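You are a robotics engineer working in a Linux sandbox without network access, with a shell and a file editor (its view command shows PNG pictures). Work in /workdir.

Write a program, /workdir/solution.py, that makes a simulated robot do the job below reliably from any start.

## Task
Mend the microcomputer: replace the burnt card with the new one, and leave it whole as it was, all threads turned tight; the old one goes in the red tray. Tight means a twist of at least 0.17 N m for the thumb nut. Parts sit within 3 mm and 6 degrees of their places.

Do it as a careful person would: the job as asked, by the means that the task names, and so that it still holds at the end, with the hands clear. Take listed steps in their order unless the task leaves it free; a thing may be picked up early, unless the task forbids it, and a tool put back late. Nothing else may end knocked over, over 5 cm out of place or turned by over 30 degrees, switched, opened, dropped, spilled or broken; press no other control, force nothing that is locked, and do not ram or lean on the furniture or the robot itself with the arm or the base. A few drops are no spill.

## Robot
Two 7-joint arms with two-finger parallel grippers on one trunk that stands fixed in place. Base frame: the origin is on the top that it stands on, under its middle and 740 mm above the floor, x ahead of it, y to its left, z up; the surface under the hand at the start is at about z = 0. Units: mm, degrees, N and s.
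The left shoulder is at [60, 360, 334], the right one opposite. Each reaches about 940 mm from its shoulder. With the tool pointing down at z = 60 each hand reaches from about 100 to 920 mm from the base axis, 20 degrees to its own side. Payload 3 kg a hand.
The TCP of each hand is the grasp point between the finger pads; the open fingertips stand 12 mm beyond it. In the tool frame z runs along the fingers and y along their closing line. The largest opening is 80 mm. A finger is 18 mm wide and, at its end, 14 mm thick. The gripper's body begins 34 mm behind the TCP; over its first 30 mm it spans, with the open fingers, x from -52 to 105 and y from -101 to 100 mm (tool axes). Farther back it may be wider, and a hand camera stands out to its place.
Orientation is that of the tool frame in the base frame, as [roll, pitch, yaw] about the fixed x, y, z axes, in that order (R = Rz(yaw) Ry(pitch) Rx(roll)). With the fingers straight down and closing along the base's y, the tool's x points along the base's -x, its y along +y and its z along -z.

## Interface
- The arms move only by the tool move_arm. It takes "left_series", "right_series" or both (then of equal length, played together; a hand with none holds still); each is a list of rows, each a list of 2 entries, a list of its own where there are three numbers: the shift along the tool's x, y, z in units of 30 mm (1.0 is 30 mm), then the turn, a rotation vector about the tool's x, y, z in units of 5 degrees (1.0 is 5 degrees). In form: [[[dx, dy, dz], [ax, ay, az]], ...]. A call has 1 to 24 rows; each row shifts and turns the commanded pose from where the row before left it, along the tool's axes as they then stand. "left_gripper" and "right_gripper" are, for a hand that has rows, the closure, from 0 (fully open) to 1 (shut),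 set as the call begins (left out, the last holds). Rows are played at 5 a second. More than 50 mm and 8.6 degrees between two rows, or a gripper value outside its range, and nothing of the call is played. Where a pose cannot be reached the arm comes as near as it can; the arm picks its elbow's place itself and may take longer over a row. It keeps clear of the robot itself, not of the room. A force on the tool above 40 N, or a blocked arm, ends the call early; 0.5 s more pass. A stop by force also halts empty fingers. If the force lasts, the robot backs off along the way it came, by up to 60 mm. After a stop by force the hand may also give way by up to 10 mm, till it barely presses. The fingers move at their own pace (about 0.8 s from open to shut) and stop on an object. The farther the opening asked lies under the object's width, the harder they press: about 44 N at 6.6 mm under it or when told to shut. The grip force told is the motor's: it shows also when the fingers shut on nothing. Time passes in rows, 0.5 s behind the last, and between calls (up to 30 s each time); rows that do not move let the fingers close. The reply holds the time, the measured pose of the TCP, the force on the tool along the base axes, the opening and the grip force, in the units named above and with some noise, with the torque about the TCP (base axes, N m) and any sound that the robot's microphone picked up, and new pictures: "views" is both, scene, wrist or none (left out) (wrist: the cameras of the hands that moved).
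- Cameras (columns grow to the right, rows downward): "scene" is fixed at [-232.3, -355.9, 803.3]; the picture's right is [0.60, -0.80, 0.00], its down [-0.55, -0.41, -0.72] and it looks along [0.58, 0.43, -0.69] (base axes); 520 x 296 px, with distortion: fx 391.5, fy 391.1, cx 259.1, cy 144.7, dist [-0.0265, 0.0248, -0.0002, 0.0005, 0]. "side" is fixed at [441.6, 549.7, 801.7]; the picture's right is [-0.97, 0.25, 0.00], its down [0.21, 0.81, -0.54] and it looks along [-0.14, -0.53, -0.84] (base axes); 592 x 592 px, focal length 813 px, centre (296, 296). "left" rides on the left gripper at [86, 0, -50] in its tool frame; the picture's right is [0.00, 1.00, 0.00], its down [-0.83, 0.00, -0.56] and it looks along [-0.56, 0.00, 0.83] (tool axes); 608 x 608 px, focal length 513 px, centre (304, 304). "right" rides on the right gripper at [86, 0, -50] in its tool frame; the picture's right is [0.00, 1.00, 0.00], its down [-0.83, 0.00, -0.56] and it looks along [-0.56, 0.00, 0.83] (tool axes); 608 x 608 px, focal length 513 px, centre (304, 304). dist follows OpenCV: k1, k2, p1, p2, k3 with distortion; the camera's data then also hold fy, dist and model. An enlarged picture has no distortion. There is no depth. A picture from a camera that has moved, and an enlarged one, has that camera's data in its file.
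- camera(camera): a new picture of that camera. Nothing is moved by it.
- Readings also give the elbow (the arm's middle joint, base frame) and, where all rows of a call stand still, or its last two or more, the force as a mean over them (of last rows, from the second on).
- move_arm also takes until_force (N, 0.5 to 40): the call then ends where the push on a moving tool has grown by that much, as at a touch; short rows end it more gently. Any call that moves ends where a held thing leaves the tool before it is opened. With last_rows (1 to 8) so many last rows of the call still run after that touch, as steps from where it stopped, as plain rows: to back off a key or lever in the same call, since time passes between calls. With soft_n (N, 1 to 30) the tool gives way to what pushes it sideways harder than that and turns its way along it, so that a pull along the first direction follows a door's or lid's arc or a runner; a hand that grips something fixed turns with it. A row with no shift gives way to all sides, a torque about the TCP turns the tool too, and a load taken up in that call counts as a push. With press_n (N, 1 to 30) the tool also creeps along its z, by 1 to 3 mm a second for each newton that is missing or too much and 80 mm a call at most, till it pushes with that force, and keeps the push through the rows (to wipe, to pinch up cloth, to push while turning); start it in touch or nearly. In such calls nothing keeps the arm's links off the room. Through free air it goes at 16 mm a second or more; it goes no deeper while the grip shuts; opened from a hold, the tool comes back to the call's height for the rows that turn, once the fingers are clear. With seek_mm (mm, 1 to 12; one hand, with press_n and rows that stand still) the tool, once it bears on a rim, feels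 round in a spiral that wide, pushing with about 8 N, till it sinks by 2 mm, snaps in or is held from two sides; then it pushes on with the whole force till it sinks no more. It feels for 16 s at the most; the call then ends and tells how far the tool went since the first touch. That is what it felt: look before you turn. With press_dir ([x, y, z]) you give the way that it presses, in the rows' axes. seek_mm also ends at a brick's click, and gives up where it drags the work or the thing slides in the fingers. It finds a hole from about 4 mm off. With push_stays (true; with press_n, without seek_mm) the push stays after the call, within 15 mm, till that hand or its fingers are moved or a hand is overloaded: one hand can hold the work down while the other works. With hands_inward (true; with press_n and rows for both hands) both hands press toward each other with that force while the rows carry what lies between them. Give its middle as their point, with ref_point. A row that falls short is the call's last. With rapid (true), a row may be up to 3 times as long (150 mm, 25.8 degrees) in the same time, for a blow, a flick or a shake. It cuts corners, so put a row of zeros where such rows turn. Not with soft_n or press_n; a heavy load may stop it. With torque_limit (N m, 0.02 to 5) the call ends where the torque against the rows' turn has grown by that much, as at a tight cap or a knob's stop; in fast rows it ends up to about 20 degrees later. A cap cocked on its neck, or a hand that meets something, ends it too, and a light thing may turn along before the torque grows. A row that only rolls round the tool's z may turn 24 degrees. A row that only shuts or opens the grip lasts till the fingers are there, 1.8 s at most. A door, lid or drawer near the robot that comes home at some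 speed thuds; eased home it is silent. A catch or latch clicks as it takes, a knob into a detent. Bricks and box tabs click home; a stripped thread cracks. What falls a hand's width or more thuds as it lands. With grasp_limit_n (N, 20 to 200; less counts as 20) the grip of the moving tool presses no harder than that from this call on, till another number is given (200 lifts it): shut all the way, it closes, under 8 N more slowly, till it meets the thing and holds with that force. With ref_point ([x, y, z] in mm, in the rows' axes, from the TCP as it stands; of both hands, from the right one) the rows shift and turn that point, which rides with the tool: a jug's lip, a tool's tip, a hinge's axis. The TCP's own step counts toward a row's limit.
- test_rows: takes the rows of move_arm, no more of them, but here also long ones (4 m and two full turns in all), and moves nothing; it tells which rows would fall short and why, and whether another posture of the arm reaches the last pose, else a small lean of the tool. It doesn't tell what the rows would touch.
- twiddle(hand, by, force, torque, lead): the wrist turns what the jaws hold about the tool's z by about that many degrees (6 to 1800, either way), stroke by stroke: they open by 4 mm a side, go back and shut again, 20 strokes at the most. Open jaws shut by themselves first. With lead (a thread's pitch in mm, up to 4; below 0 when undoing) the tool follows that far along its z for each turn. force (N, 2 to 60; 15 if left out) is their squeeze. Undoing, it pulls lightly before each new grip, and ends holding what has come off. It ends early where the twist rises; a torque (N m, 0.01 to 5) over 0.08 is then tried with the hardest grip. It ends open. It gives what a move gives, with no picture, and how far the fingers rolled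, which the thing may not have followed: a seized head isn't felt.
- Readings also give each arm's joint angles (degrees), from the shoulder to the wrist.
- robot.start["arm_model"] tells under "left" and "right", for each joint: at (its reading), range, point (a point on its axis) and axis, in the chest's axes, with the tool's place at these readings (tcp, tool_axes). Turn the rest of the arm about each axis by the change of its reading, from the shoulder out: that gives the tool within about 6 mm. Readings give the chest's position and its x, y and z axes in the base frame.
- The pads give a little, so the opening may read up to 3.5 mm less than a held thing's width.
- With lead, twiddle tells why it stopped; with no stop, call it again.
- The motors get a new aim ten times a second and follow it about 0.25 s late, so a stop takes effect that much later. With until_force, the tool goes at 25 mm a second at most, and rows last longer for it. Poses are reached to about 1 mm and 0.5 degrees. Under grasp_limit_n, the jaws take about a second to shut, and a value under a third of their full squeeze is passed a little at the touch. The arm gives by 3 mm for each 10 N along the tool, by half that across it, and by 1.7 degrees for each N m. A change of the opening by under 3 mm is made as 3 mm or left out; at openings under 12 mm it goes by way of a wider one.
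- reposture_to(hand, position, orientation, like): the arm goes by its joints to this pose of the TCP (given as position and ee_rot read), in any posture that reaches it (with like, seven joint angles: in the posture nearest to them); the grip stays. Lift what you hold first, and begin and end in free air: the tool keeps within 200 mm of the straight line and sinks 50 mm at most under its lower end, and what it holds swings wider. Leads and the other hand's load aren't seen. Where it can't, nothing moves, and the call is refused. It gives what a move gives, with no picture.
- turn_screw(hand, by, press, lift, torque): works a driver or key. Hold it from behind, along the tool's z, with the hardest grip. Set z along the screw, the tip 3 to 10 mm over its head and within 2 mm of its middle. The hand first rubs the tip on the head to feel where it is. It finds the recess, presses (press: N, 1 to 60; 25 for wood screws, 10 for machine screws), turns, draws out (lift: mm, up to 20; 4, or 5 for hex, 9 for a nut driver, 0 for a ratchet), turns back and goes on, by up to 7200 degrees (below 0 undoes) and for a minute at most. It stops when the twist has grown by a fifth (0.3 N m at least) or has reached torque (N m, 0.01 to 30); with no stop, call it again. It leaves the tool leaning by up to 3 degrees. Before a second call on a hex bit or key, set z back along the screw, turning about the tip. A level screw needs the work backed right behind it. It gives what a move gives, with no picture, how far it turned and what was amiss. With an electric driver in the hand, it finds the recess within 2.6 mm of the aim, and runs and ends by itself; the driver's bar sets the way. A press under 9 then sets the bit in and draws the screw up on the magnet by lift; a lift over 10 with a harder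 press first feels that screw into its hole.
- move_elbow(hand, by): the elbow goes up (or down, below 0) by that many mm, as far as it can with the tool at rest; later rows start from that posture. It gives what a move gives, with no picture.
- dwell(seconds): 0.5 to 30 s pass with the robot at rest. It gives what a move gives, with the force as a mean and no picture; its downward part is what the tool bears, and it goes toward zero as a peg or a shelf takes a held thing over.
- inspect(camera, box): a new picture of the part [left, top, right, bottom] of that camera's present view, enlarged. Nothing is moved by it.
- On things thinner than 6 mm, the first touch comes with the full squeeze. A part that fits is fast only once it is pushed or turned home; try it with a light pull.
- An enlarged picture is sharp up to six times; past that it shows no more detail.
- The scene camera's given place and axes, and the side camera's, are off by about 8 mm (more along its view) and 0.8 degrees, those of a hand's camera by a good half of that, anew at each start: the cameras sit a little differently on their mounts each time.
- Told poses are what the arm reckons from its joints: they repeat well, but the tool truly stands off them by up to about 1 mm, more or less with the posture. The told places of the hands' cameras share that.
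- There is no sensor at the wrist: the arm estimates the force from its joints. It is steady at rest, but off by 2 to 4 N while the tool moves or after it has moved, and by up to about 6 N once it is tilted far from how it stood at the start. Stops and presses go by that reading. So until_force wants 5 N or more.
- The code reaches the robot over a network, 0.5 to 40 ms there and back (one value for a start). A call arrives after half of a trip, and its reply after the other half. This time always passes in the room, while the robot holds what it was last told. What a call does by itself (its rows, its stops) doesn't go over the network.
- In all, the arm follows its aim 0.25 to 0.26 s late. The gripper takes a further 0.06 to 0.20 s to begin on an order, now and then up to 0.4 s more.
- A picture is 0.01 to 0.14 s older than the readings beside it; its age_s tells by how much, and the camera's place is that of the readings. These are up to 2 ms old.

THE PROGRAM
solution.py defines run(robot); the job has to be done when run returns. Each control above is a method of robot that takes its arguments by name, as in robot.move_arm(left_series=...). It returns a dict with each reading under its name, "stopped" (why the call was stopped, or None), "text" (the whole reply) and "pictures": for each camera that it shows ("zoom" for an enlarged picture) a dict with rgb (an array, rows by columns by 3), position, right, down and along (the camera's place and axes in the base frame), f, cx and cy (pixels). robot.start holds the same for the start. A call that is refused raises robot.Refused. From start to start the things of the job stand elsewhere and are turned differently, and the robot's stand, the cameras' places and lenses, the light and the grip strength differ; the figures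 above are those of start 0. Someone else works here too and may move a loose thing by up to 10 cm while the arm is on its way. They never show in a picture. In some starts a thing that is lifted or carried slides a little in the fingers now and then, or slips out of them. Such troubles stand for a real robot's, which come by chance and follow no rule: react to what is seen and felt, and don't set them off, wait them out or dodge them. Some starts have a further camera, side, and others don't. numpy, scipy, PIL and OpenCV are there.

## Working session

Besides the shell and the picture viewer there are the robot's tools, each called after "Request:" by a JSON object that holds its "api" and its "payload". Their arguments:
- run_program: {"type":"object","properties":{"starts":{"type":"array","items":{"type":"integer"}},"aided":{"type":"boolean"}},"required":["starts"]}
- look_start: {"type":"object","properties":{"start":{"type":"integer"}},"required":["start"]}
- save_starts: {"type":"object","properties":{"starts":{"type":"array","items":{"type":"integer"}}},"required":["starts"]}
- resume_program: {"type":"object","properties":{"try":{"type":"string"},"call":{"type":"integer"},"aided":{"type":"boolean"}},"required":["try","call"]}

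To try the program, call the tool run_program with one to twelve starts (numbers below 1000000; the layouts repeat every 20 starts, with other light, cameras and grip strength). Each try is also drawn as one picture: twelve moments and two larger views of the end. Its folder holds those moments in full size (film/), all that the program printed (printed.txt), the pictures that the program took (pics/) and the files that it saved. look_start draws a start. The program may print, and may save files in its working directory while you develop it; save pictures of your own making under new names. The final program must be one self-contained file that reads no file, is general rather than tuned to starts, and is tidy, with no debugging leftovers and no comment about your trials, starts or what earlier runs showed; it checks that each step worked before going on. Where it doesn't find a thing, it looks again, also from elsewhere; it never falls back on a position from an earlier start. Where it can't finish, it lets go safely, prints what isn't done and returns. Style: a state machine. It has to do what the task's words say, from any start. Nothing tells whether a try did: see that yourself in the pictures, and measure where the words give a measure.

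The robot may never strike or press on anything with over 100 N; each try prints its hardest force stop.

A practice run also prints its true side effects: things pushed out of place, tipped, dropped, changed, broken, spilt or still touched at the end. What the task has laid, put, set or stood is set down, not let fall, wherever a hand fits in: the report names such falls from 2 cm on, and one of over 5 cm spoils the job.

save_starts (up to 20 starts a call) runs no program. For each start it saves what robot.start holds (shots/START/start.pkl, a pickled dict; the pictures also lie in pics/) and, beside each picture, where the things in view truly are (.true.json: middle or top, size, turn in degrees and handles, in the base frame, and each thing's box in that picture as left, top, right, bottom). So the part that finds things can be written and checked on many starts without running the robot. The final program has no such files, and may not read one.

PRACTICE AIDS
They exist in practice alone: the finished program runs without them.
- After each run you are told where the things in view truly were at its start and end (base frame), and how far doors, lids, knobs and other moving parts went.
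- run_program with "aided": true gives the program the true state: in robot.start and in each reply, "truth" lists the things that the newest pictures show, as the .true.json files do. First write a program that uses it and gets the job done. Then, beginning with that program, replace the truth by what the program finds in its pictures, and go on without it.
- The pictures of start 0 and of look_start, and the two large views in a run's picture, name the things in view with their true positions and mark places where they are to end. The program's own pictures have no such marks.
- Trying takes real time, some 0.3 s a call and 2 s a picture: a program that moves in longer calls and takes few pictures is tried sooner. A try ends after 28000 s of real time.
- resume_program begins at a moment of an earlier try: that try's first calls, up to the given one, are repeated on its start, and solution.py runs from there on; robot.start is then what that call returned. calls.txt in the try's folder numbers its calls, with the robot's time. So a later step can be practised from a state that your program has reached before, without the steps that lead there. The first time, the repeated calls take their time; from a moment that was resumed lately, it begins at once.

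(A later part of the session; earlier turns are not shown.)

View /tmp/m.png

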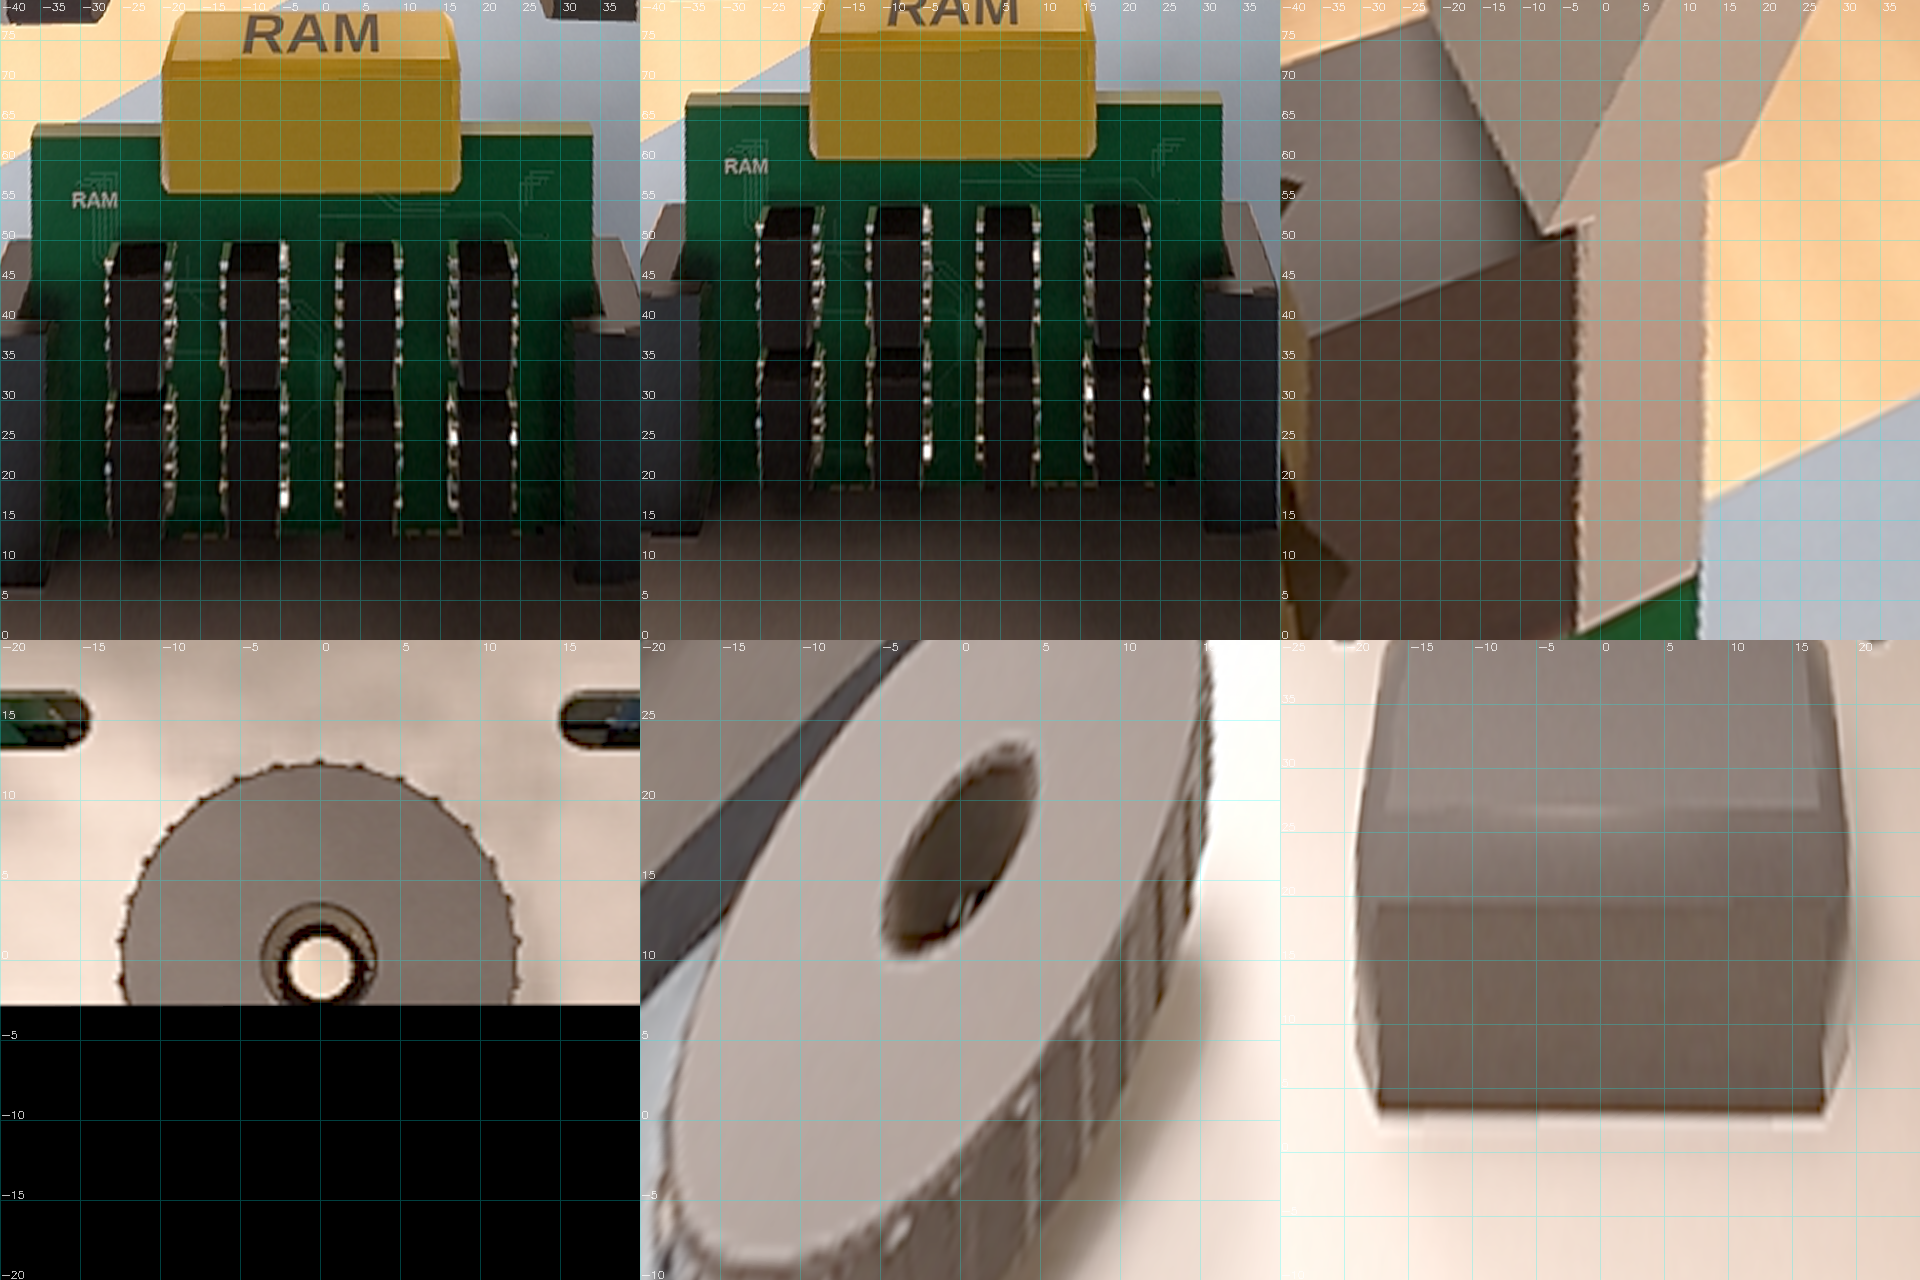

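```bash
cd /workdir && ls -la . dev runs && cat dev/base.py && cat dev/kin.py
```

```text
.:
total 36
drwxr-xr-x  7 agent agent 4096 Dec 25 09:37 .
drwxr-xr-x 22 root  root  4096 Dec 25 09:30 ..
drwxr-xr-x  2 agent agent 4096 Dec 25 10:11 dev
drwxr-xr-x  2 agent agent 4096 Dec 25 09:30 pics
drwxr-xr-x 11 agent agent 4096 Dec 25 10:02 runs
drwxr-xr-x 22 agent agent 4096 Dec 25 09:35 shots
-rw-r--r--  1 agent agent 4945 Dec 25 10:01 solution.py
drwxr-xr-x  3 agent agent 4096 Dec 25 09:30 start0

dev:
total 76
drwxr-xr-x 2 agent agent  4096 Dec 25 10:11 .
drwxr-xr-x 7 agent agent  4096 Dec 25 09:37 ..
-rw-r--r-- 1 agent agent  2286 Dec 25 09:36 base.py
-rw-r--r-- 1 agent agent   814 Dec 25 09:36 e1.py
-rw-r--r-- 1 agent agent   985 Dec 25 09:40 e2.py
-rw-r--r-- 1 agent agent  1623 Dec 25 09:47 e3.py
-rw-r--r-- 1 agent agent  2659 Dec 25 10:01 e4.py
-rw-r--r-- 1 agent agent  2274 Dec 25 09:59 kin.py
-rw-r--r-- 1 agent agent   957 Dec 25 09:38 mont.py
-rw-r--r-- 1 agent agent   270 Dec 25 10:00 pio.py
-rw-r--r-- 1 agent agent   621 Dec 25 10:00 t1.py
-rw-r--r-- 1 agent agent   539 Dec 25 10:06 t2.py
-rw-r--r-- 1 agent agent  1251 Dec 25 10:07 t3.py
-rw-r--r-- 1 agent agent  2596 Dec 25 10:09 t4.py
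-rw-r--r-- 1 agent agent   705 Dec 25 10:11 t5.py
-rw-r--r-- 1 agent agent  2236 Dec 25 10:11 tools.py
-rw-r--r-- 1 agent agent 11441 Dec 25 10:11 vis.py

runs:
total 44
drwxr-xr-x 11 agent agent 4096 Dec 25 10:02 .
drwxr-xr-x  7 agent agent 4096 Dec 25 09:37 ..
drwxr-xr-x  4 agent agent 4096 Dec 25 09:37 002_start0
drwxr-xr-x  4 agent agent 4096 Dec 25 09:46 003_start0
drwxr-xr-x  4 agent agent 4096 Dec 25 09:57 004_start0
drwxr-xr-x  4 agent agent 4096 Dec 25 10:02 005_start1
drwxr-xr-x  4 agent agent 4096 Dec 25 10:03 005_start11
drwxr-xr-x  4 agent agent 4096 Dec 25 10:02 005_start15
drwxr-xr-x  4 agent agent 4096 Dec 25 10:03 005_start17
drwxr-xr-x  4 agent agent 4096 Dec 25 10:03 005_start18
drwxr-xr-x  4 agent agent 4096 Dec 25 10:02 005_start8
import pickle
import numpy as np
import cv2
from scipy.spatial.transform import Rotation as Rot

def down(yaw=0.0, tilt=0.0):
    return (Rot.from_euler('z', yaw, degrees=True) * Rot.from_euler('xyz', [180, 0, 180], degrees=True) * Rot.from_euler('y', tilt, degrees=True)).as_matrix()

class Arm:
    def __init__(s, robot, hand):
        s.robot, s.hand = robot, hand
        s.take(robot.start)
        s.cp, s.cR = s.p.copy(), s.R.copy()
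    def take(s, r):
        h = s.hand
        s.r = r
        s.p = np.array(r[h + '_position'], float)
        s.R = Rot.from_euler('xyz', r[h + '_ee_rot'], degrees=True).as_matrix()
        s.F = np.array(r[h + '_wrist_force'], float)
        s.w = r[h + '_width']
        return r
    def rows(s, p, R, step=40, turn=8):
        p0, R0 = s.p, s.R
        rv = Rot.from_matrix(R0.T @ R).as_rotvec()
        n = int(max(1, np.ceil(np.linalg.norm(p - p0) / step), np.ceil(np.degrees(np.linalg.norm(rv)) / turn)))
        out = []
        for i in range(n):
            Ri = R0 @ Rot.from_rotvec(rv * i / n).as_matrix()
            out.append([(Ri.T @ (p - p0) / n / 30).tolist(), (np.degrees(rv) / n / 5).tolist()])
        return out
    def play(s, rows, grip=None, log=True, **kw):
        for i in range(0, len(rows), 24):
            a = {s.hand + '_series': rows[i:i + 24]}
            if grip is not None:
                a[s.hand + '_gripper'] = grip
            s.take(s.robot.move_arm(**a, **kw))
            if log: s.log()
            if s.r['stopped']:
                break
        return s.r
    def log(s, tag=''):
        r, h = s.r, s.hand
        print(tag, 't', r['t'], h, s.p, r[h + '_ee_rot'], 'F', s.F, 'T', r[h + '_ft_torque'], 'w', s.w, 'g', r[h + '_grasp_force'], 'q', r[h + '_joint angles'], 'STOP ' + str(r['stopped']) if r['stopped'] else '')
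    def go(s, p, R=None, step=40, turn=8, **kw):
        p = np.array(p, float)
        print('  aim', p)
        return s.play(s.rows(p, s.R if R is None else R, step, turn), **kw)
    def still(s, n=2, **kw):
        return s.play([[[0, 0, 0], [0, 0, 0]]] * n, **kw)
    def pic(s, name=None):
        r = s.robot.camera(camera=s.hand)
        return r['pictures'][s.hand]
    def zoom(s, box):
        return s.robot.inspect(camera=s.hand, box=box)['pictures']['zoom']
import numpy as np, pickle, json
from scipy.spatial.transform import Rotation as Rot
from scipy.optimize import least_squares
def down(yaw=0.0, tilt=0.0):
    return (Rot.from_euler('z', yaw, degrees=True) * Rot.from_euler('xyz', [180, 0, 180], degrees=True) * Rot.from_euler('y', tilt, degrees=True)).as_matrix()
class Kin:
    def __init__(s,start,hand):
        m=start['arm_model'][hand]
        s.at=np.array(m['at']);s.rng=np.array(m['range']);s.pt=np.array(m['point'])+start['chest position'];s.ax=np.array(m['axis'])
        s.ax/=np.linalg.norm(s.ax,axis=1)[:,None]
        s.tcp=np.array(m['tcp'])+start['chest position'];s.R=np.array(m['tool_axes']).T
    def fk(s,q):
        R=np.eye(3);t=np.zeros(3);pts=[]
        Rs=Rot.from_rotvec(s.ax*np.radians(q-s.at)[:,None]).as_matrix()
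        for i in range(7):
            pts.append(R@s.pt[i]+t)
            t=t+R@(s.pt[i]-Rs[i]@s.pt[i]);R=R@Rs[i]
        return R@s.tcp+t,R@s.R,np.array(pts)
    def ik(s,p,R,like,w=0.02):
        def res(q):
            a,b,_=s.fk(q)
            return np.r_[a-p,200*Rot.from_matrix(b@R.T).as_rotvec(),w*(q-like)*[1,1,1,.2,1,.2,.1]]
        r=least_squares(res,np.clip(like,s.rng[:,0]+3,s.rng[:,1]-3),bounds=(s.rng[:,0]+2,s.rng[:,1]-2))
        return r.x,np.linalg.norm(r.fun[:6])
def truth(s):
    T={}
    for c in ['scene','side','left','right']:
        for x in json.load(open(f'/workdir/shots/{s}/pics/000_{c}.true.json'))['things']:
            n=x['name']
            if n=='leaflet' and x['centre'][1]<-300:n='leaflet2'
            T[n]=(np.array(x.get('centre',x.get('top'))),x['yaw'])
    return T
if __name__=='__main__':
    np.set_printoptions(precision=0,suppress=True,linewidth=200)
    for s in range(20):
        st=pickle.load(open(f'/workdir/shots/{s}/start.pkl','rb'))
        K={h:Kin(st,h) for h in('left','right')}
        T=truth(s);c=T['cage lid'][0];n,ny=T['new card'];t=T['red tray'][0]
        like=np.array([25,0,30,145,0,35,0.])
        out=[]
        for h,p,yaw in [('right',[n[0],n[1],78],ny+180),('right',[n[0],n[1],78],ny+90),('left',[n[0],n[1],78],ny+90),('right',[c[0],c[1]-72,120],90),('right',[t[0],t[1],70],0)]:
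            q,e=K[h].ik(np.array(p),down(yaw),like)
            out.append(f'{q} {e:.0f}')
        print(s,' | '.join(out))
```

```bash
cd /workdir && cat dev/vis.py && cat dev/tools.py && cat dev/pio.py && cat dev/mont.py
```

```text
import numpy as np
import cv2
from scipy.optimize import least_squares
from scipy.spatial.transform import Rotation as Rot

UP = np.array([0.0, 0.0, 1.0])


def pose(p=(0, 0, 0), R=None):
    T = np.eye(4)
    T[:3, 3] = p
    if R is not None:
        T[:3, :3] = R
    return T


def turn(axis, degrees):
    return Rot.from_euler(axis, degrees, degrees=True).as_matrix()


def upright(x, y, z, yaw=0.0):
    return pose((x, y, z), turn('z', yaw))


def nudge(v):
    """Pose from three shifts (mm) and a rotation vector (degrees)."""
    return pose(v[:3], Rot.from_rotvec(np.radians(v[3:])).as_matrix())


def inv(T):
    return pose(-T[:3, :3].T @ T[:3, 3], T[:3, :3].T)


def carry(T, points):
    return np.asarray(points, float) @ T[:3, :3].T + T[:3, 3]


def yaw_of(T):
    return np.degrees(np.arctan2(T[1, 0], T[0, 0]))


def tilt_of(T):
    return np.degrees(np.arccos(np.clip(T[2, 2], -1, 1)))


def wrap(angle, period=360.0):
    return (angle + period / 2) % period - period / 2


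class View:
    """A picture with its camera; `mount` corrects the camera's told pose."""

    def __init__(self, picture, mount=None):
        self.rgb = np.asarray(picture['rgb'], np.float32)
        self.f = picture['f']
        self.centre = np.array([picture['cx'], picture['cy']]) - 0.5
        axes = np.column_stack([picture['right'], picture['down'], picture['along']])
        self.told = pose(picture['position'], Rot.from_matrix(axes).as_matrix())
        self.T = self.told if mount is None else self.told @ mount
        self.smooth = cv2.GaussianBlur(self.rgb, (0, 0), 0.6)

    @property
    def eye(self):
        return self.T[:3, 3]

    def pixels(self, local):
        return self.f * local[..., :2] / np.maximum(local[..., 2:], 1e-3) + self.centre

    def project(self, points):
        return self.pixels(carry(inv(self.T), points))

    def shows(self, uv, margin=0):
        h, w = self.rgb.shape[:2]
        return np.all((uv >= margin) & (uv <= np.array([w, h]) - 1 - margin), axis=-1)

    def on_plane(self, uv, z):
        uv = np.asarray(uv, float)
        rays = np.concatenate([(uv - self.centre) / self.f, np.ones(uv.shape[:-1] + (1,))], -1)
        rays = rays @ self.T[:3, :3].T
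        return self.eye + rays * ((z - self.eye[2]) / rays[..., 2:])

    def sample(self, image, uv):
        uv = uv.astype(np.float32)
        return cv2.remap(image, uv[..., 0], uv[..., 1], cv2.INTER_LINEAR, borderMode=cv2.BORDER_REPLICATE)

    def plan(self, image, middle, z, half, cell):
        """The image laid on the level plane z (rows along x, columns along y)."""
        steps = np.arange(-half, half + cell / 2, cell)
        x, y = np.meshgrid(middle[0] + steps, middle[1] + steps, indexing='ij')
        points = np.stack([x, y, np.full_like(x, z)], -1)
        uv = self.project(points)
        return self.sample(image, uv), self.shows(uv), points


class Edges:
    """Points on a thing's edges, with their directions.

    `side` points across each edge, out of the face that it bounds; `sign` is +1 where
    that face is brighter than what lies beyond, -1 where darker and 0 where unknown.
    """

    def __init__(self, points, side, along, sign=0):
        self.points = np.asarray(points, float).reshape(-1, 3)
        self.side = np.broadcast_to(np.asarray(side, float), self.points.shape)
        self.along = np.broadcast_to(np.asarray(along, float), self.points.shape)
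        self.sign = np.broadcast_to(sign, len(self.points))

    def __add__(self, other):
        return Edges(*(np.concatenate([getattr(self, k), getattr(other, k)])
                       for k in ('points', 'side', 'along', 'sign')))

    def where(self, keep):
        return Edges(self.points[keep], self.side[keep], self.along[keep], self.sign[keep])

    def facing_away(self, eye):
        """Keeps the edges whose side wall is hidden from the eye."""
        return self.where(np.sum((eye - self.points) * self.side, 1) < 0)


def line(a, b, side, sign=0, step=2.0):
    a, b = np.array(a, float), np.array(b, float)
    length = np.linalg.norm(b - a)
    count = max(1, round(length / step))
    return Edges(a + np.outer((np.arange(count) + 0.5) / count, b - a), side, (b - a) / length, sign)


def arc(centre, radius, start=0, end=360, count=36, sign=0, hole=False):
    a = np.radians(start + (end - start) * (np.arange(count) + 0.5) / count)
    out = np.column_stack([np.cos(a), np.sin(a), 0 * a])
    return Edges(np.asarray(centre) + radius * out, -out if hole else out, np.cross(UP, out), sign)


def joined(parts):
    parts = list(parts)
    return sum(parts[1:], parts[0])


def behind_box(points, eye, low, high):
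    """True where the box hides a point from the eye."""
    ray = eye - points
    ray = np.where(np.abs(ray) < 1e-9, 1e-9, ray)
    a, b = (np.asarray(low) - points) / ray, (np.asarray(high) - points) / ray
    near, far = np.minimum(a, b).max(1), np.maximum(a, b).min(1)
    return (near < far) & (far > 0) & (near < 1)


def match_edges(view, edges, T, reach):
    """Seeks each edge point across its line, up to `reach` pixels from where T puts it."""
    to_camera = inv(view.T) @ T
    uv = view.pixels(carry(to_camera, edges.points))
    along = view.pixels(carry(to_camera, edges.points + 0.1 * edges.along)) - uv
    along /= np.linalg.norm(along, axis=1, keepdims=True) + 1e-12
    normal = along[:, ::-1] * [1, -1]
    outward = view.pixels(carry(to_camera, edges.points + 0.1 * edges.side)) - uv
    normal *= np.where(np.sum(outward * normal, 1) < 0, -1, 1)[:, None]
    offsets = np.arange(-reach - 1.5, reach + 1.6, 0.5)
    across = uv[:, None] + offsets[None, :, None] * normal[:, None]
    profile = np.mean([view.sample(view.smooth, across + k * along[:, None]) for k in (-1.5, 0, 1.5)], 0)
    fall = (profile[:, :-4] - profile[:, 4:]) / (profile.mean(1, keepdims=True) + 20)
    offsets = offsets[2:-2]
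    strength = np.where(edges.sign[:, None] == 0, np.sqrt(np.mean(fall ** 2, 2)),
                        edges.sign[:, None] * fall.mean(2))
    inner = strength[:, 1:-1]
    peak = (inner >= strength[:, :-2]) & (inner > strength[:, 2:]) & (inner > 0.035)
    merit = np.where(peak, np.sqrt(np.abs(inner)) * np.exp(-0.7 * (offsets[1:-1] / reach) ** 2), 0)
    rows, best = np.arange(len(uv)), merit.argmax(1) + 1
    a, b, c = (strength[rows, best + k] for k in (-1, 0, 1))
    shift = offsets[best] + 0.25 * (a - c) / np.minimum(a - 2 * b + c, -1e-6)
    shown = view.shows(uv, 4)
    found = shown & (merit.max(1) > 0)
    return edges.points[found], (uv + shift[:, None] * normal)[found], normal[found], shown.sum()


def misfit(view, match, to_camera):
    points, uv, normal, _ = match
    return np.sum((view.pixels(carry(to_camera, points)) - uv) * normal, 1)


def fit(views, model, T, slack, reaches=(8, 5, 3, 2)):
    """Moves the pose T till model(eye) lies on the pictures' edges.

    `slack` holds the expected errors of T along and about its own axes (0: fixed).
    Returns the pose and the share of edge points that agree with it.
    """
    slack = np.array(slack, float)
    free = slack > 0

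    def posed(x):
        v = np.zeros(6)
        v[free] = x * slack[free]
        return T @ nudge(v)

    x, share = np.zeros(free.sum()), 0.0
    for reach in reaches:
        now = posed(x)
        matches = [match_edges(v, model(carry(inv(now), v.eye)), now, reach) for v in views]
        if sum(len(m[0]) for m in matches) < 12:
            return T, 0.0

        def errors(x):
            return np.concatenate([misfit(v, m, inv(v.T) @ posed(x)) for v, m in zip(views, matches)])

        scale = max(0.4, reach / 4)
        x = least_squares(lambda x: np.r_[softened(errors(x), scale), x], x, max_nfev=15).x
        share = np.sum(np.abs(errors(x)) < 1.0) / sum(m[3] for m in matches)
    return posed(x), share


def softened(errors, scale):
    """Residuals whose squares grow only logarithmically, so that stray edges count little."""
    return np.sign(errors) * np.sqrt(np.log1p((errors / scale) ** 2))


LID_TOP = 105.0
STUD_Y = 72.0
SLOTS = [(side * 27.0, 9.0 * k) for side in (-1, 1) for k in range(-6, 7)]
LID_EDGES = joined(
    [line((x - 9, y + s * 2.09, 0), (x + 9, y + s * 2.09, 0), (0, -s, 0), 1, 4.5) for x, y in SLOTS for s in (-1, 1)]
    + [arc((x + s * 8.75, y, 0), 2, 45 - 90 * s, 135 - 90 * s, 2, 1, True) for x, y in SLOTS for s in (-1, 1)]
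    + [line((s * 45, -76, 0), (s * 45, 76, 0), (s, 0, 0), 0, 3) for s in (-1, 1)]
    + [line((-39, s * 82, 0), (39, s * 82, 0), (0, s, 0), 0, 2) for s in (-1, 1)])


def lid_model(eye):
    """The lid's edges; its frame lies in the middle of its top face, y through the holes."""
    edges = LID_EDGES.facing_away(eye)
    hidden = behind_box(edges.points, eye, (-8, -21, 0), (8, 21, 24))
    for y in (-STUD_Y, STUD_Y):
        hidden |= behind_box(edges.points, eye, (-13, y - 13, 0), (13, y + 13, 18))
    return edges.where(~hidden)


def slot_stencil(yaw, cell):
    steps = np.arange(-76, 76 + cell / 2, cell)
    grid = np.stack(np.meshgrid(steps, steps, indexing='ij'), -1) @ turn('z', yaw)[:2, :2]
    x, y = np.abs(grid[..., 0]), grid[..., 1]
    off = np.hypot(np.maximum(np.abs(x - 27) - 9, 0), y - 9 * np.clip(np.round(y / 9), -6, 6))
    inside = (x > 11) & (x < 43) & (np.abs(y) < 64)
    stencil = np.clip(off - 2, -0.7, 0.7)
    return ((stencil - stencil[inside].mean()) * inside).astype(np.float32), inside.astype(np.float32)


def spot_lid(view, middle, half, heights, yaws):
    """Finds the lid's vent slots by correlation. Returns a score and a rough pose."""
    cell, best = 1.0, (0.0, None)
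    grey = np.log(view.smooth.mean(2) + 20)
    stencils = [(yaw, *slot_stencil(yaw, cell)) for yaw in yaws]
    for z in heights:
        flat, shown, points = view.plan(grey, middle, z, half + 76, cell)
        flat = np.clip(flat - cv2.dilate(flat, np.ones((7, 7))), -0.6, 0)
        flat = (flat - cv2.blur(flat, (31, 31))) * shown
        for yaw, stencil, inside in stencils:
            energy = cv2.matchTemplate(flat * flat, inside, cv2.TM_CCORR) + 0.002 * inside.sum()
            score = cv2.matchTemplate(flat, stencil, cv2.TM_CCORR) / np.sqrt(energy) / np.linalg.norm(stencil)
            i, j = np.unravel_index(score.argmax(), score.shape)
            if score[i, j] > best[0]:
                best = (float(score[i, j]), pose(points[i + 76, j + 76], turn('z', yaw)))
    return best


def calibrate(views, lid):
    """Finds a hand camera's true mount from views of the closed lid, and the lid's pose."""
    matches, seen = [], []
    for view in views:
        score, rough = spot_lid(view, lid[:2, 3], 28, LID_TOP + np.arange(-16, 17, 4.0),
                                yaw_of(lid) + np.arange(-3, 4, 1.5))
        if score < 0.35:
            return None
        T, share = fit([view], lid_model, rough, (3, 3, 3, 1, 1, 1), (6, 4, 3, 2, 2))
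        if share < 0.5:
            return None
        matches.append(match_edges(view, lid_model(carry(inv(T), view.eye)), T, 2))
        seen.append(inv(view.T) @ T)

    def errors(x):
        mount, T = nudge(x[:6]), upright(x[6], x[7], LID_TOP, x[8])
        return np.concatenate([misfit(v, m, inv(v.told @ mount) @ T) for v, m in zip(views, matches)])

    x = np.r_[np.zeros(6), lid[:2, 3], yaw_of(lid)]
    prior = np.array([5, 5, 8, 0.5, 0.5, 0.5])
    x = least_squares(lambda x: np.r_[errors(x) / 2, x[:6] / prior], x).x
    return nudge(x[:6]), upright(x[6], x[7], LID_TOP, x[8])
from vis import *
from pio import load
from mont import mont
import glob
np.set_printoptions(precision=2,suppress=True,linewidth=200)
def rect(view,T,u0,u1,v0,v1,res=0.1,gain=1.0,grid=5):
    """picture laid on plane z=0 of T; u right, v up"""
    us=np.arange(u0,u1,res)+res/2;vs=np.arange(v1,v0,-res)-res/2
    U,V=np.meshgrid(us,vs);P=carry(T,np.stack([U,V,0*U],-1))
    uv=view.project(P).astype('f4')
    im=cv2.remap(view.rgb,uv[...,0],uv[...,1],cv2.INTER_CUBIC)
    im=np.clip(255*(np.clip(im,0,255)/255)**(1/gain),0,255).astype(np.uint8)[:,:,::-1].copy()
    o=im.copy()
    for u in np.arange(np.ceil(u0/grid)*grid,u1,grid):
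        x=int(round((u-u0)/res));cv2.line(o,(x,0),(x,9999),(255,255,0),1);cv2.putText(im,'%g'%u,(x+2,10),0,.35,(255,255,255))
    for v in np.arange(np.ceil(v0/grid)*grid,v1,grid):
        y=int(round((v1-v)/res));cv2.line(o,(0,y),(9999,y),(255,255,0),1);cv2.putText(im,'%g'%v,(1,y-2),0,.35,(255,255,255))
    return cv2.addWeighted(im,.75,o,.25,0)
def overlay(view,model,T,zoom=1,box=None,gain=1.3,matches=True):
    e=model(carry(inv(T),view.eye))
    uv=view.project(carry(T,e.points))
    if box is None: box=[0,0,view.rgb.shape[1],view.rgb.shape[0]]
    if box=='auto':
        c=(uv.min(0)+uv.max(0))/2;h=min(300,(uv.max(0)-uv.min(0)).max()/2+25);c=np.clip(c,h,608-h);box=np.r_[c-h,c+h].astype(int);zoom=600/(2*h)
    im=view.rgb[box[1]:box[3],box[0]:box[2]]
    im=(255*(im/255)**(1/gain)).astype(np.uint8)[:,:,::-1]
    im=cv2.resize(im,None,fx=zoom,fy=zoom,interpolation=cv2.INTER_CUBIC)
    f=lambda p:tuple(np.round(((p+.5-box[:2])*zoom-.5)*16).astype(int))
    for p in uv:
        if np.abs(p).max()<3000: cv2.circle(im,f(p),14,(255,0,255),-1,cv2.LINE_AA,4)
    if matches:
        for p in match_edges(view,e,T,2)[1]: cv2.circle(im,f(p),11,(0,255,0),-1,cv2.LINE_AA,4)
    return im[::-1,::-1].copy()
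def cal005(d,h):
    fl=[f for f in sorted(glob.glob(f'{d}/pics/*_left.png')) if '000_' not in f]
    sc,lid=spot_lid(View(load(fl[0])),(230,15),150,[105],np.arange(-90,90,3.))
    fs=fl[1:] if h=='left' else [f for f in sorted(glob.glob(f'{d}/pics/*_right.png')) if '000_' not in f]
    m,lid=calibrate([View(load(f)) for f in fs[:3]],lid)
    return m,lid,[View(load(f),m) for f in fs]
import json,cv2,numpy as np
def load(path):
    path=path[:-4] if path.endswith('.png') else path
    d=json.load(open(path+'.json'))
    for k in('position','right','down','along'): d[k]=np.array(d[k])
    d['rgb']=cv2.imread(path+'.png')[:,:,::-1].copy()
    return d
import sys,cv2,numpy as np,glob
def mont(files,out,cols=3,size=None,rot=False):
    ims=[]
    for f in files:
        im=cv2.imread(f) if isinstance(f,str) else f
        if rot: im=im[::-1,::-1].copy()
        if size: im=cv2.resize(im,(size,size),interpolation=cv2.INTER_AREA)
        if isinstance(f,str): cv2.putText(im,f.split('/')[-1][:-4],(4,16),0,0.55,(0,255,255),1)
        ims.append(im)
    h=max(i.shape[0] for i in ims);w=max(i.shape[1] for i in ims)
    rows=(len(ims)+cols-1)//cols
    M=np.zeros((rows*h,cols*w,3),np.uint8)
    for k,i in enumerate(ims): M[k//cols*h:k//cols*h+i.shape[0],k%cols*w:k%cols*w+i.shape[1]]=i
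    cv2.imwrite(out,M)
if __name__=='__main__':
    a=sys.argv[1:];cols=3;size=None;rot=False;out='/tmp/m.png'
    while a[0][0]=='-':
        k=a.pop(0)
        if k=='-c':cols=int(a.pop(0))
        if k=='-s':size=int(a.pop(0))
        if k=='-o':out=a.pop(0)
        if k=='-r':rot=True
    mont(a,out,cols,size,rot)
```

```bash
cd /workdir && cat dev/e4.py && cat dev/t4.py
```

```text
def short(r):
    t = [l for l in r['text'].split('\n') if not l.startswith(('left_', 'right_', 'chest', 't:')) and 'allow a turn' not in l]
    if t: print('   >>', t)
TR = {}
def upd(r):
    for t in r['truth']:
        if t['name'] != 'leaflet': TR[t['name']] = t
    return r
def tr(A, tag, *names):
    r = upd(A.robot.camera(camera=A.hand))
    for t in r['truth']:
        if any(n in t['name'] for n in names): print('   TRUE', tag, t['name'], t.get('centre'), t.get('yaw'), t.get('tilt'), t.get('foot_top_z'), 'rel', np.round(A.R.T @ (np.array(t['centre']) - A.p)))
def go(A, *a, **k):
    A.go(*a, **k); short(A.r)
    if 'out of reach' in A.r['text']: raise RuntimeError('reach')
def roll(A, deg, **kw):
    n = int(np.ceil(abs(deg) / 23.9))
    A.play([[[0, 0, 0], [0, 0, deg / n / 5]]] * n, **kw); short(A.r)
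def run(robot):
    upd(robot.start)
    L = Arm(robot, 'left'); A = Arm(robot, 'right')
    go(L, [L.p[0], L.p[1], 420]); go(A, [A.p[0], A.p[1], 420])
    go(A, [350, -540, 420])
    go(L, [273, 15, 430], down(0, 34))
    tr(L, 'survey')
    c = np.array(TR['cage lid']['centre'])
    go(L, [c[0], c[1], 220], down(0)); tr(L, 'cal')
    roll(L, 90); tr(L, 'cal')
    roll(L, 90); tr(L, 'cal')
    roll(L, -90)
    t = np.array(TR['red tray'].get('top', TR['red tray'].get('centre')))
    go(L, [t[0], t[1] + 40, 220], down(-90)); tr(L, 'tray')
    go(L, [t[0], t[1] + 40, 300], down(-45))
    go(L, [350, 200, 420], down(0))
    go(L, [350, 540, 420], down(0))
    go(A, [350, -100, 420])
    go(A, [c[0], c[1], 220], down(0)); tr(A, 'cal')
    roll(A, -90); tr(A, 'cal')
    roll(A, -90); tr(A, 'cal')
    roll(A, 90)
    n = np.array(TR['new card']['centre']); yaw = TR['new card']['yaw'] + 180
    go(A, [n[0], n[1], 200], down(yaw), grip=0.35); tr(A, 'card', 'new card')
    go(A, [n[0], n[1], 130], down(yaw)); tr(A, 'card', 'new card')
    go(A, [n[0], n[1], 95], down(yaw), step=20); tr(A, 'card', 'new card')
    go(A, [n[0], n[1], 86], down(yaw), step=10)
    go(A, [n[0], n[1], 70], down(yaw), step=1, until_force=5); tr(A, 'touch', 'new card')
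    z = A.p[2] + 1
    go(A, [n[0], n[1], z], down(yaw))
    A.still(1, grip=1.0, grasp_limit_n=40); tr(A, 'held', 'new card')
    go(A, [n[0], n[1], 140], down(yaw), step=10); tr(A, 'up', 'new card', 'stand')
    go(A, [n[0], n[1], 230], down(yaw))
    for k in range(2):
        go(A, [c[0], c[1], 230], down(90)); tr(A, 'carry', 'new card')
        go(A, [n[0], n[1], 230], down(yaw))
    go(A, [n[0], n[1], 130], down(yaw)); tr(A, 'back', 'new card')
    go(A, [n[0], n[1], z], down(yaw), step=3, until_force=6)
    A.still(1, grip=0.4)
    go(A, [n[0], n[1], 200], down(yaw))
from kin import *
import cv2
from mont import mont
res=4;X0,X1,Y0,Y1=-60,660,-460,560
def px(p): return np.round(np.stack([(Y1-p[...,1])/res,(X1-p[...,0])/res],-1)).astype(np.int32)
def rect(c,yaw,x0,x1,y0,y1):
    a=np.radians(yaw);R=np.array([[np.cos(a),-np.sin(a)],[np.sin(a),np.cos(a)]])
    return np.array([[x0,y0],[x1,y0],[x1,y1],[x0,y1]])@R.T+np.array(c[:2])
ims=[]
for s in range(20):
    T=truth(s);c=T['cage lid'][0]
    tall=np.zeros(((X1-X0)//res,(Y1-Y0)//res),np.uint8);low=tall.copy()
    cv2.fillPoly(tall,[px(rect(c,0,-54,54,-84,84))],1)
    cv2.fillPoly(tall,[px(rect(T['new card'][0],T['new card'][1],-24,24,-42,42))],1)
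    cv2.fillPoly(tall,[px(rect(T['leaflet'][0],T['leaflet'][1],-210,210,-96,96))],1)
    cv2.fillPoly(tall,[px(rect([c[0]+360,c[1]-510],-90,-210,210,-96,96))],1)
    cv2.fillPoly(tall,[px(rect([0,0],0,-60,55,-45,45))],1)
    for y in(360,-360): cv2.fillPoly(tall,[px(rect([60,y],0,-160,75,-95,95))],1)
    low=tall.copy()
    cv2.fillPoly(low,[px(rect(T['red tray'][0],T['red tray'][1],-58,58,-58,58))],1)
    cv2.fillPoly(low,[px(rect(c,0,-80,220,-600,-272))],1)
    dt=cv2.distanceTransform(1-tall,cv2.DIST_L2,5)*res;dl=cv2.distanceTransform(1-low,cv2.DIST_L2,5)*res
    im=np.dstack([tall*100+low*60]*3).astype(np.uint8)
    gx,gy=np.meshgrid(np.arange(80,560,4.),np.arange(-330,480,4.),indexing='ij');G=np.stack([gx,gy],-1)
    def clear(D,pts,yaw):
        a=np.radians(yaw);R=np.array([[np.cos(a),-np.sin(a)],[np.sin(a),np.cos(a)]])
        m=np.full(gx.shape,999.)
        for p in pts:
            q=px(G+R@np.array(p));m=np.minimum(m,D[np.clip(q[...,1],0,D.shape[0]-1),np.clip(q[...,0],0,D.shape[1]-1)])
        return m
    body=[(x,y) for x in(-45,0,45) for y in np.linspace(-101,101,9)]+[(-x,y) for x in(75,105) for y in(-20,20)]
    lid=[(x,y) for x in np.linspace(-82,82,7) for y in np.linspace(-45,45,4)]
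    out=[]
    for h,sy in(('L',360),('R',-360)):
        r=np.hypot(gx-60,gy-sy);ok=(r>320)&(r<780)
        bn=np.full(gx.shape,-1.);bl=bn.copy()
        for yaw in range(0,360,15):
            b=clear(dt,body,yaw)
            bn=np.maximum(bn,np.minimum(b,clear(dl,[(0,0)],0)-35)*ok)
            bl=np.maximum(bl,np.minimum(b,clear(dl,lid,yaw))*ok)
        for name,B,col in(('nut',bn,0),('lid',bl,1)):
            q=px(G[B>15]);
            if name=='nut': im[q[:,1],q[:,0],0 if h=='L' else 2]=160
            elif h=='R': im[q[:,1],q[:,0],1]=200
            out.append(f'{h}{name} {B.max():.0f}')
    print(s,out);cv2.putText(im,str(s),(3,14),0,.5,(0,255,255));ims.append(cv2.resize(im,None,fx=1.4,fy=1.4))
mont(ims,'/tmp/m.png',5)
```

View /workdir/start0/pics/000_side.png

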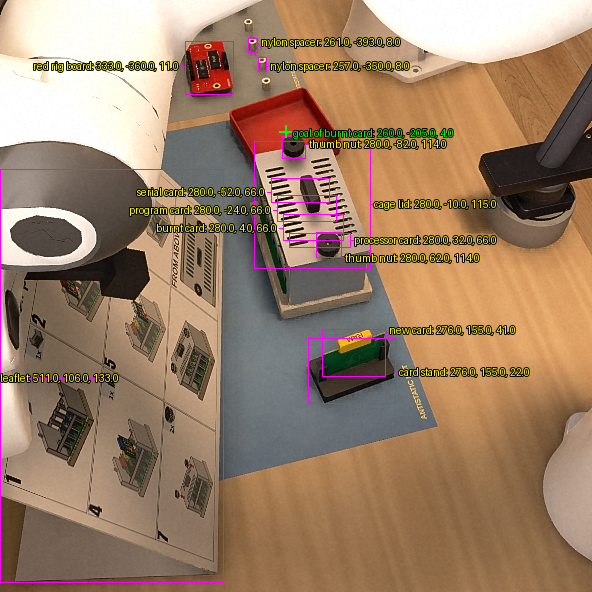

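```bash
cd /workdir && ls runs/005_start17/pics | head -40; python dev/mont.py -r -c 3 runs/005_start17/pics/*_right.png; cat shots/0/pics/000_side.true.json | head -c 3500; nproc; free -g
```

```text
000_left.json
000_left.png
000_right.json
000_right.png
000_scene.json
000_scene.png
000_side.json
000_side.png
006_left.json
006_left.png
008_left.json
008_left.png
011_left.json
011_left.png
013_left.json
013_left.png
016_left.json
016_left.png
024_right.json
024_right.png
026_right.json
026_right.png
028_right.json
028_right.png
032_right.json
032_right.png
034_right.json
034_right.png
036_right.json
036_right.png
040_right.json
040_right.png
043_right.json
043_right.png
045_right.json
045_right.png
049_right.json
049_right.png
052_right.json
052_right.png
{"time_s": 0.0, "things": [{"name": "cage lid", "centre": [280.0, -10.0, 115.0], "size": [164.0, 90.0, 25.0], "yaw": -90.0, "tilt": 0, "foot_top_z": [103.0, 128.0], "box": [254, 141, 370, 268]}, {"name": "processor card", "centre": [280.0, 32.0, 66.0], "size": [9.0, 70.0, 70.0], "yaw": -90.0, "tilt": 0, "foot_top_z": [31.0, 101.0], "box": [289, 233, 350, 247]}, {"name": "new card", "centre": [276.0, 155.0, 41.0], "size": [9.0, 70.0, 70.0], "yaw": -83.0, "tilt": 1, "foot_top_z": [6.0, 76.0], "box": [322, 329, 385, 376]}, {"name": "program card", "centre": [280.0, -24.0, 66.0], "size": [9.0, 70.0, 70.0], "yaw": -90.0, "tilt": 0, "foot_top_z": [31.0, 101.0], "box": [277, 195, 336, 221]}, {"name": "serial card", "centre": [280.0, -52.0, 66.0], "size": [9.0, 70.0, 70.0], "yaw": -90.0, "tilt": 0, "foot_top_z": [31.0, 101.0], "box": [271, 178, 329, 202]}, {"name": "thumb nut", "centre": [280.0, 62.0, 114.0], "size": [23.0, 23.0, 17.0], "yaw": -90.0, "tilt": 0, "foot_top_z": [105.0, 122.0], "box": [316, 232, 341, 257]}, {"name":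 "thumb nut", "centre": [280.0, -82.0, 114.0], "size": [23.0, 23.0, 17.0], "yaw": -90.0, "tilt": 0, "foot_top_z": [105.0, 122.0], "box": [282, 136, 305, 158]}, {"name": "burnt card", "centre": [280.0, 4.0, 66.0], "size": [9.0, 70.0, 70.0], "yaw": -90.0, "tilt": 0, "foot_top_z": [31.0, 101.0], "box": [283, 214, 343, 240]}, {"name": "red tray", "top": [260.0, -205.0, 4.0], "size": [106.0, 106.0], "yaw": 100.0}, {"name": "leaflet", "centre": [511.0, 106.0, 133.0], "size": [420.0, 193.0, 265.0], "yaw": -103.0, "tilt": 0, "foot_top_z": [0.0, 265.0], "box": [0, 169, 223, 582]}, {"name": "leaflet", "centre": [640.0, -520.0, 133.0], "size": [420.0, 193.0, 265.0], "yaw": -90.0, "tilt": 0, "foot_top_z": [0.0, 265.0]}, {"name": "red rig board", "centre": [333.0, -360.0, 11.0], "size": [100.0, 56.0, 23.0], "yaw": -93.0, "tilt": 0, "foot_top_z": [0.0, 23.0], "box": [185, 41, 233, 94]}, {"name": "rig base", "centre": [355.0, -520.0, 48.0], "size": [140.0, 94.0, 96.0], "yaw": -90.0, "tilt": 0, "foot_top_z": [0.0, 96.0]}, {"name": "card stand", "centre": [276.0, 155.0, 22.0], "size": [48.0, 84.0, 44.0], "yaw": -83.0, "tilt": 0, "foot_top_z": [0.0, 44.0], "box": [308, 338, 395, 403]}, {"name": "nylon spacer", "centre": [261.0, -393.0, 8.0], "size": [11.0, 11.0, 15.0], "yaw": -90.0, "tilt": 0, "foot_top_z": [0.0, 15.0], "box": [248, 38, 257, 52]}, {"name": "nylon spacer", "centre": [257.0, -350.0, 8.0], "size": [11.0, 11.0, 15.0], "yaw": -90.0, "tilt": 0, "foot_top_z": [0.0, 15.0], "box": [258, 57, 266, 71]}]}2
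               total        used        free      shared  buff/cache   available
Mem:               3           0           3           0           0           3
Swap:              0           0           0
```

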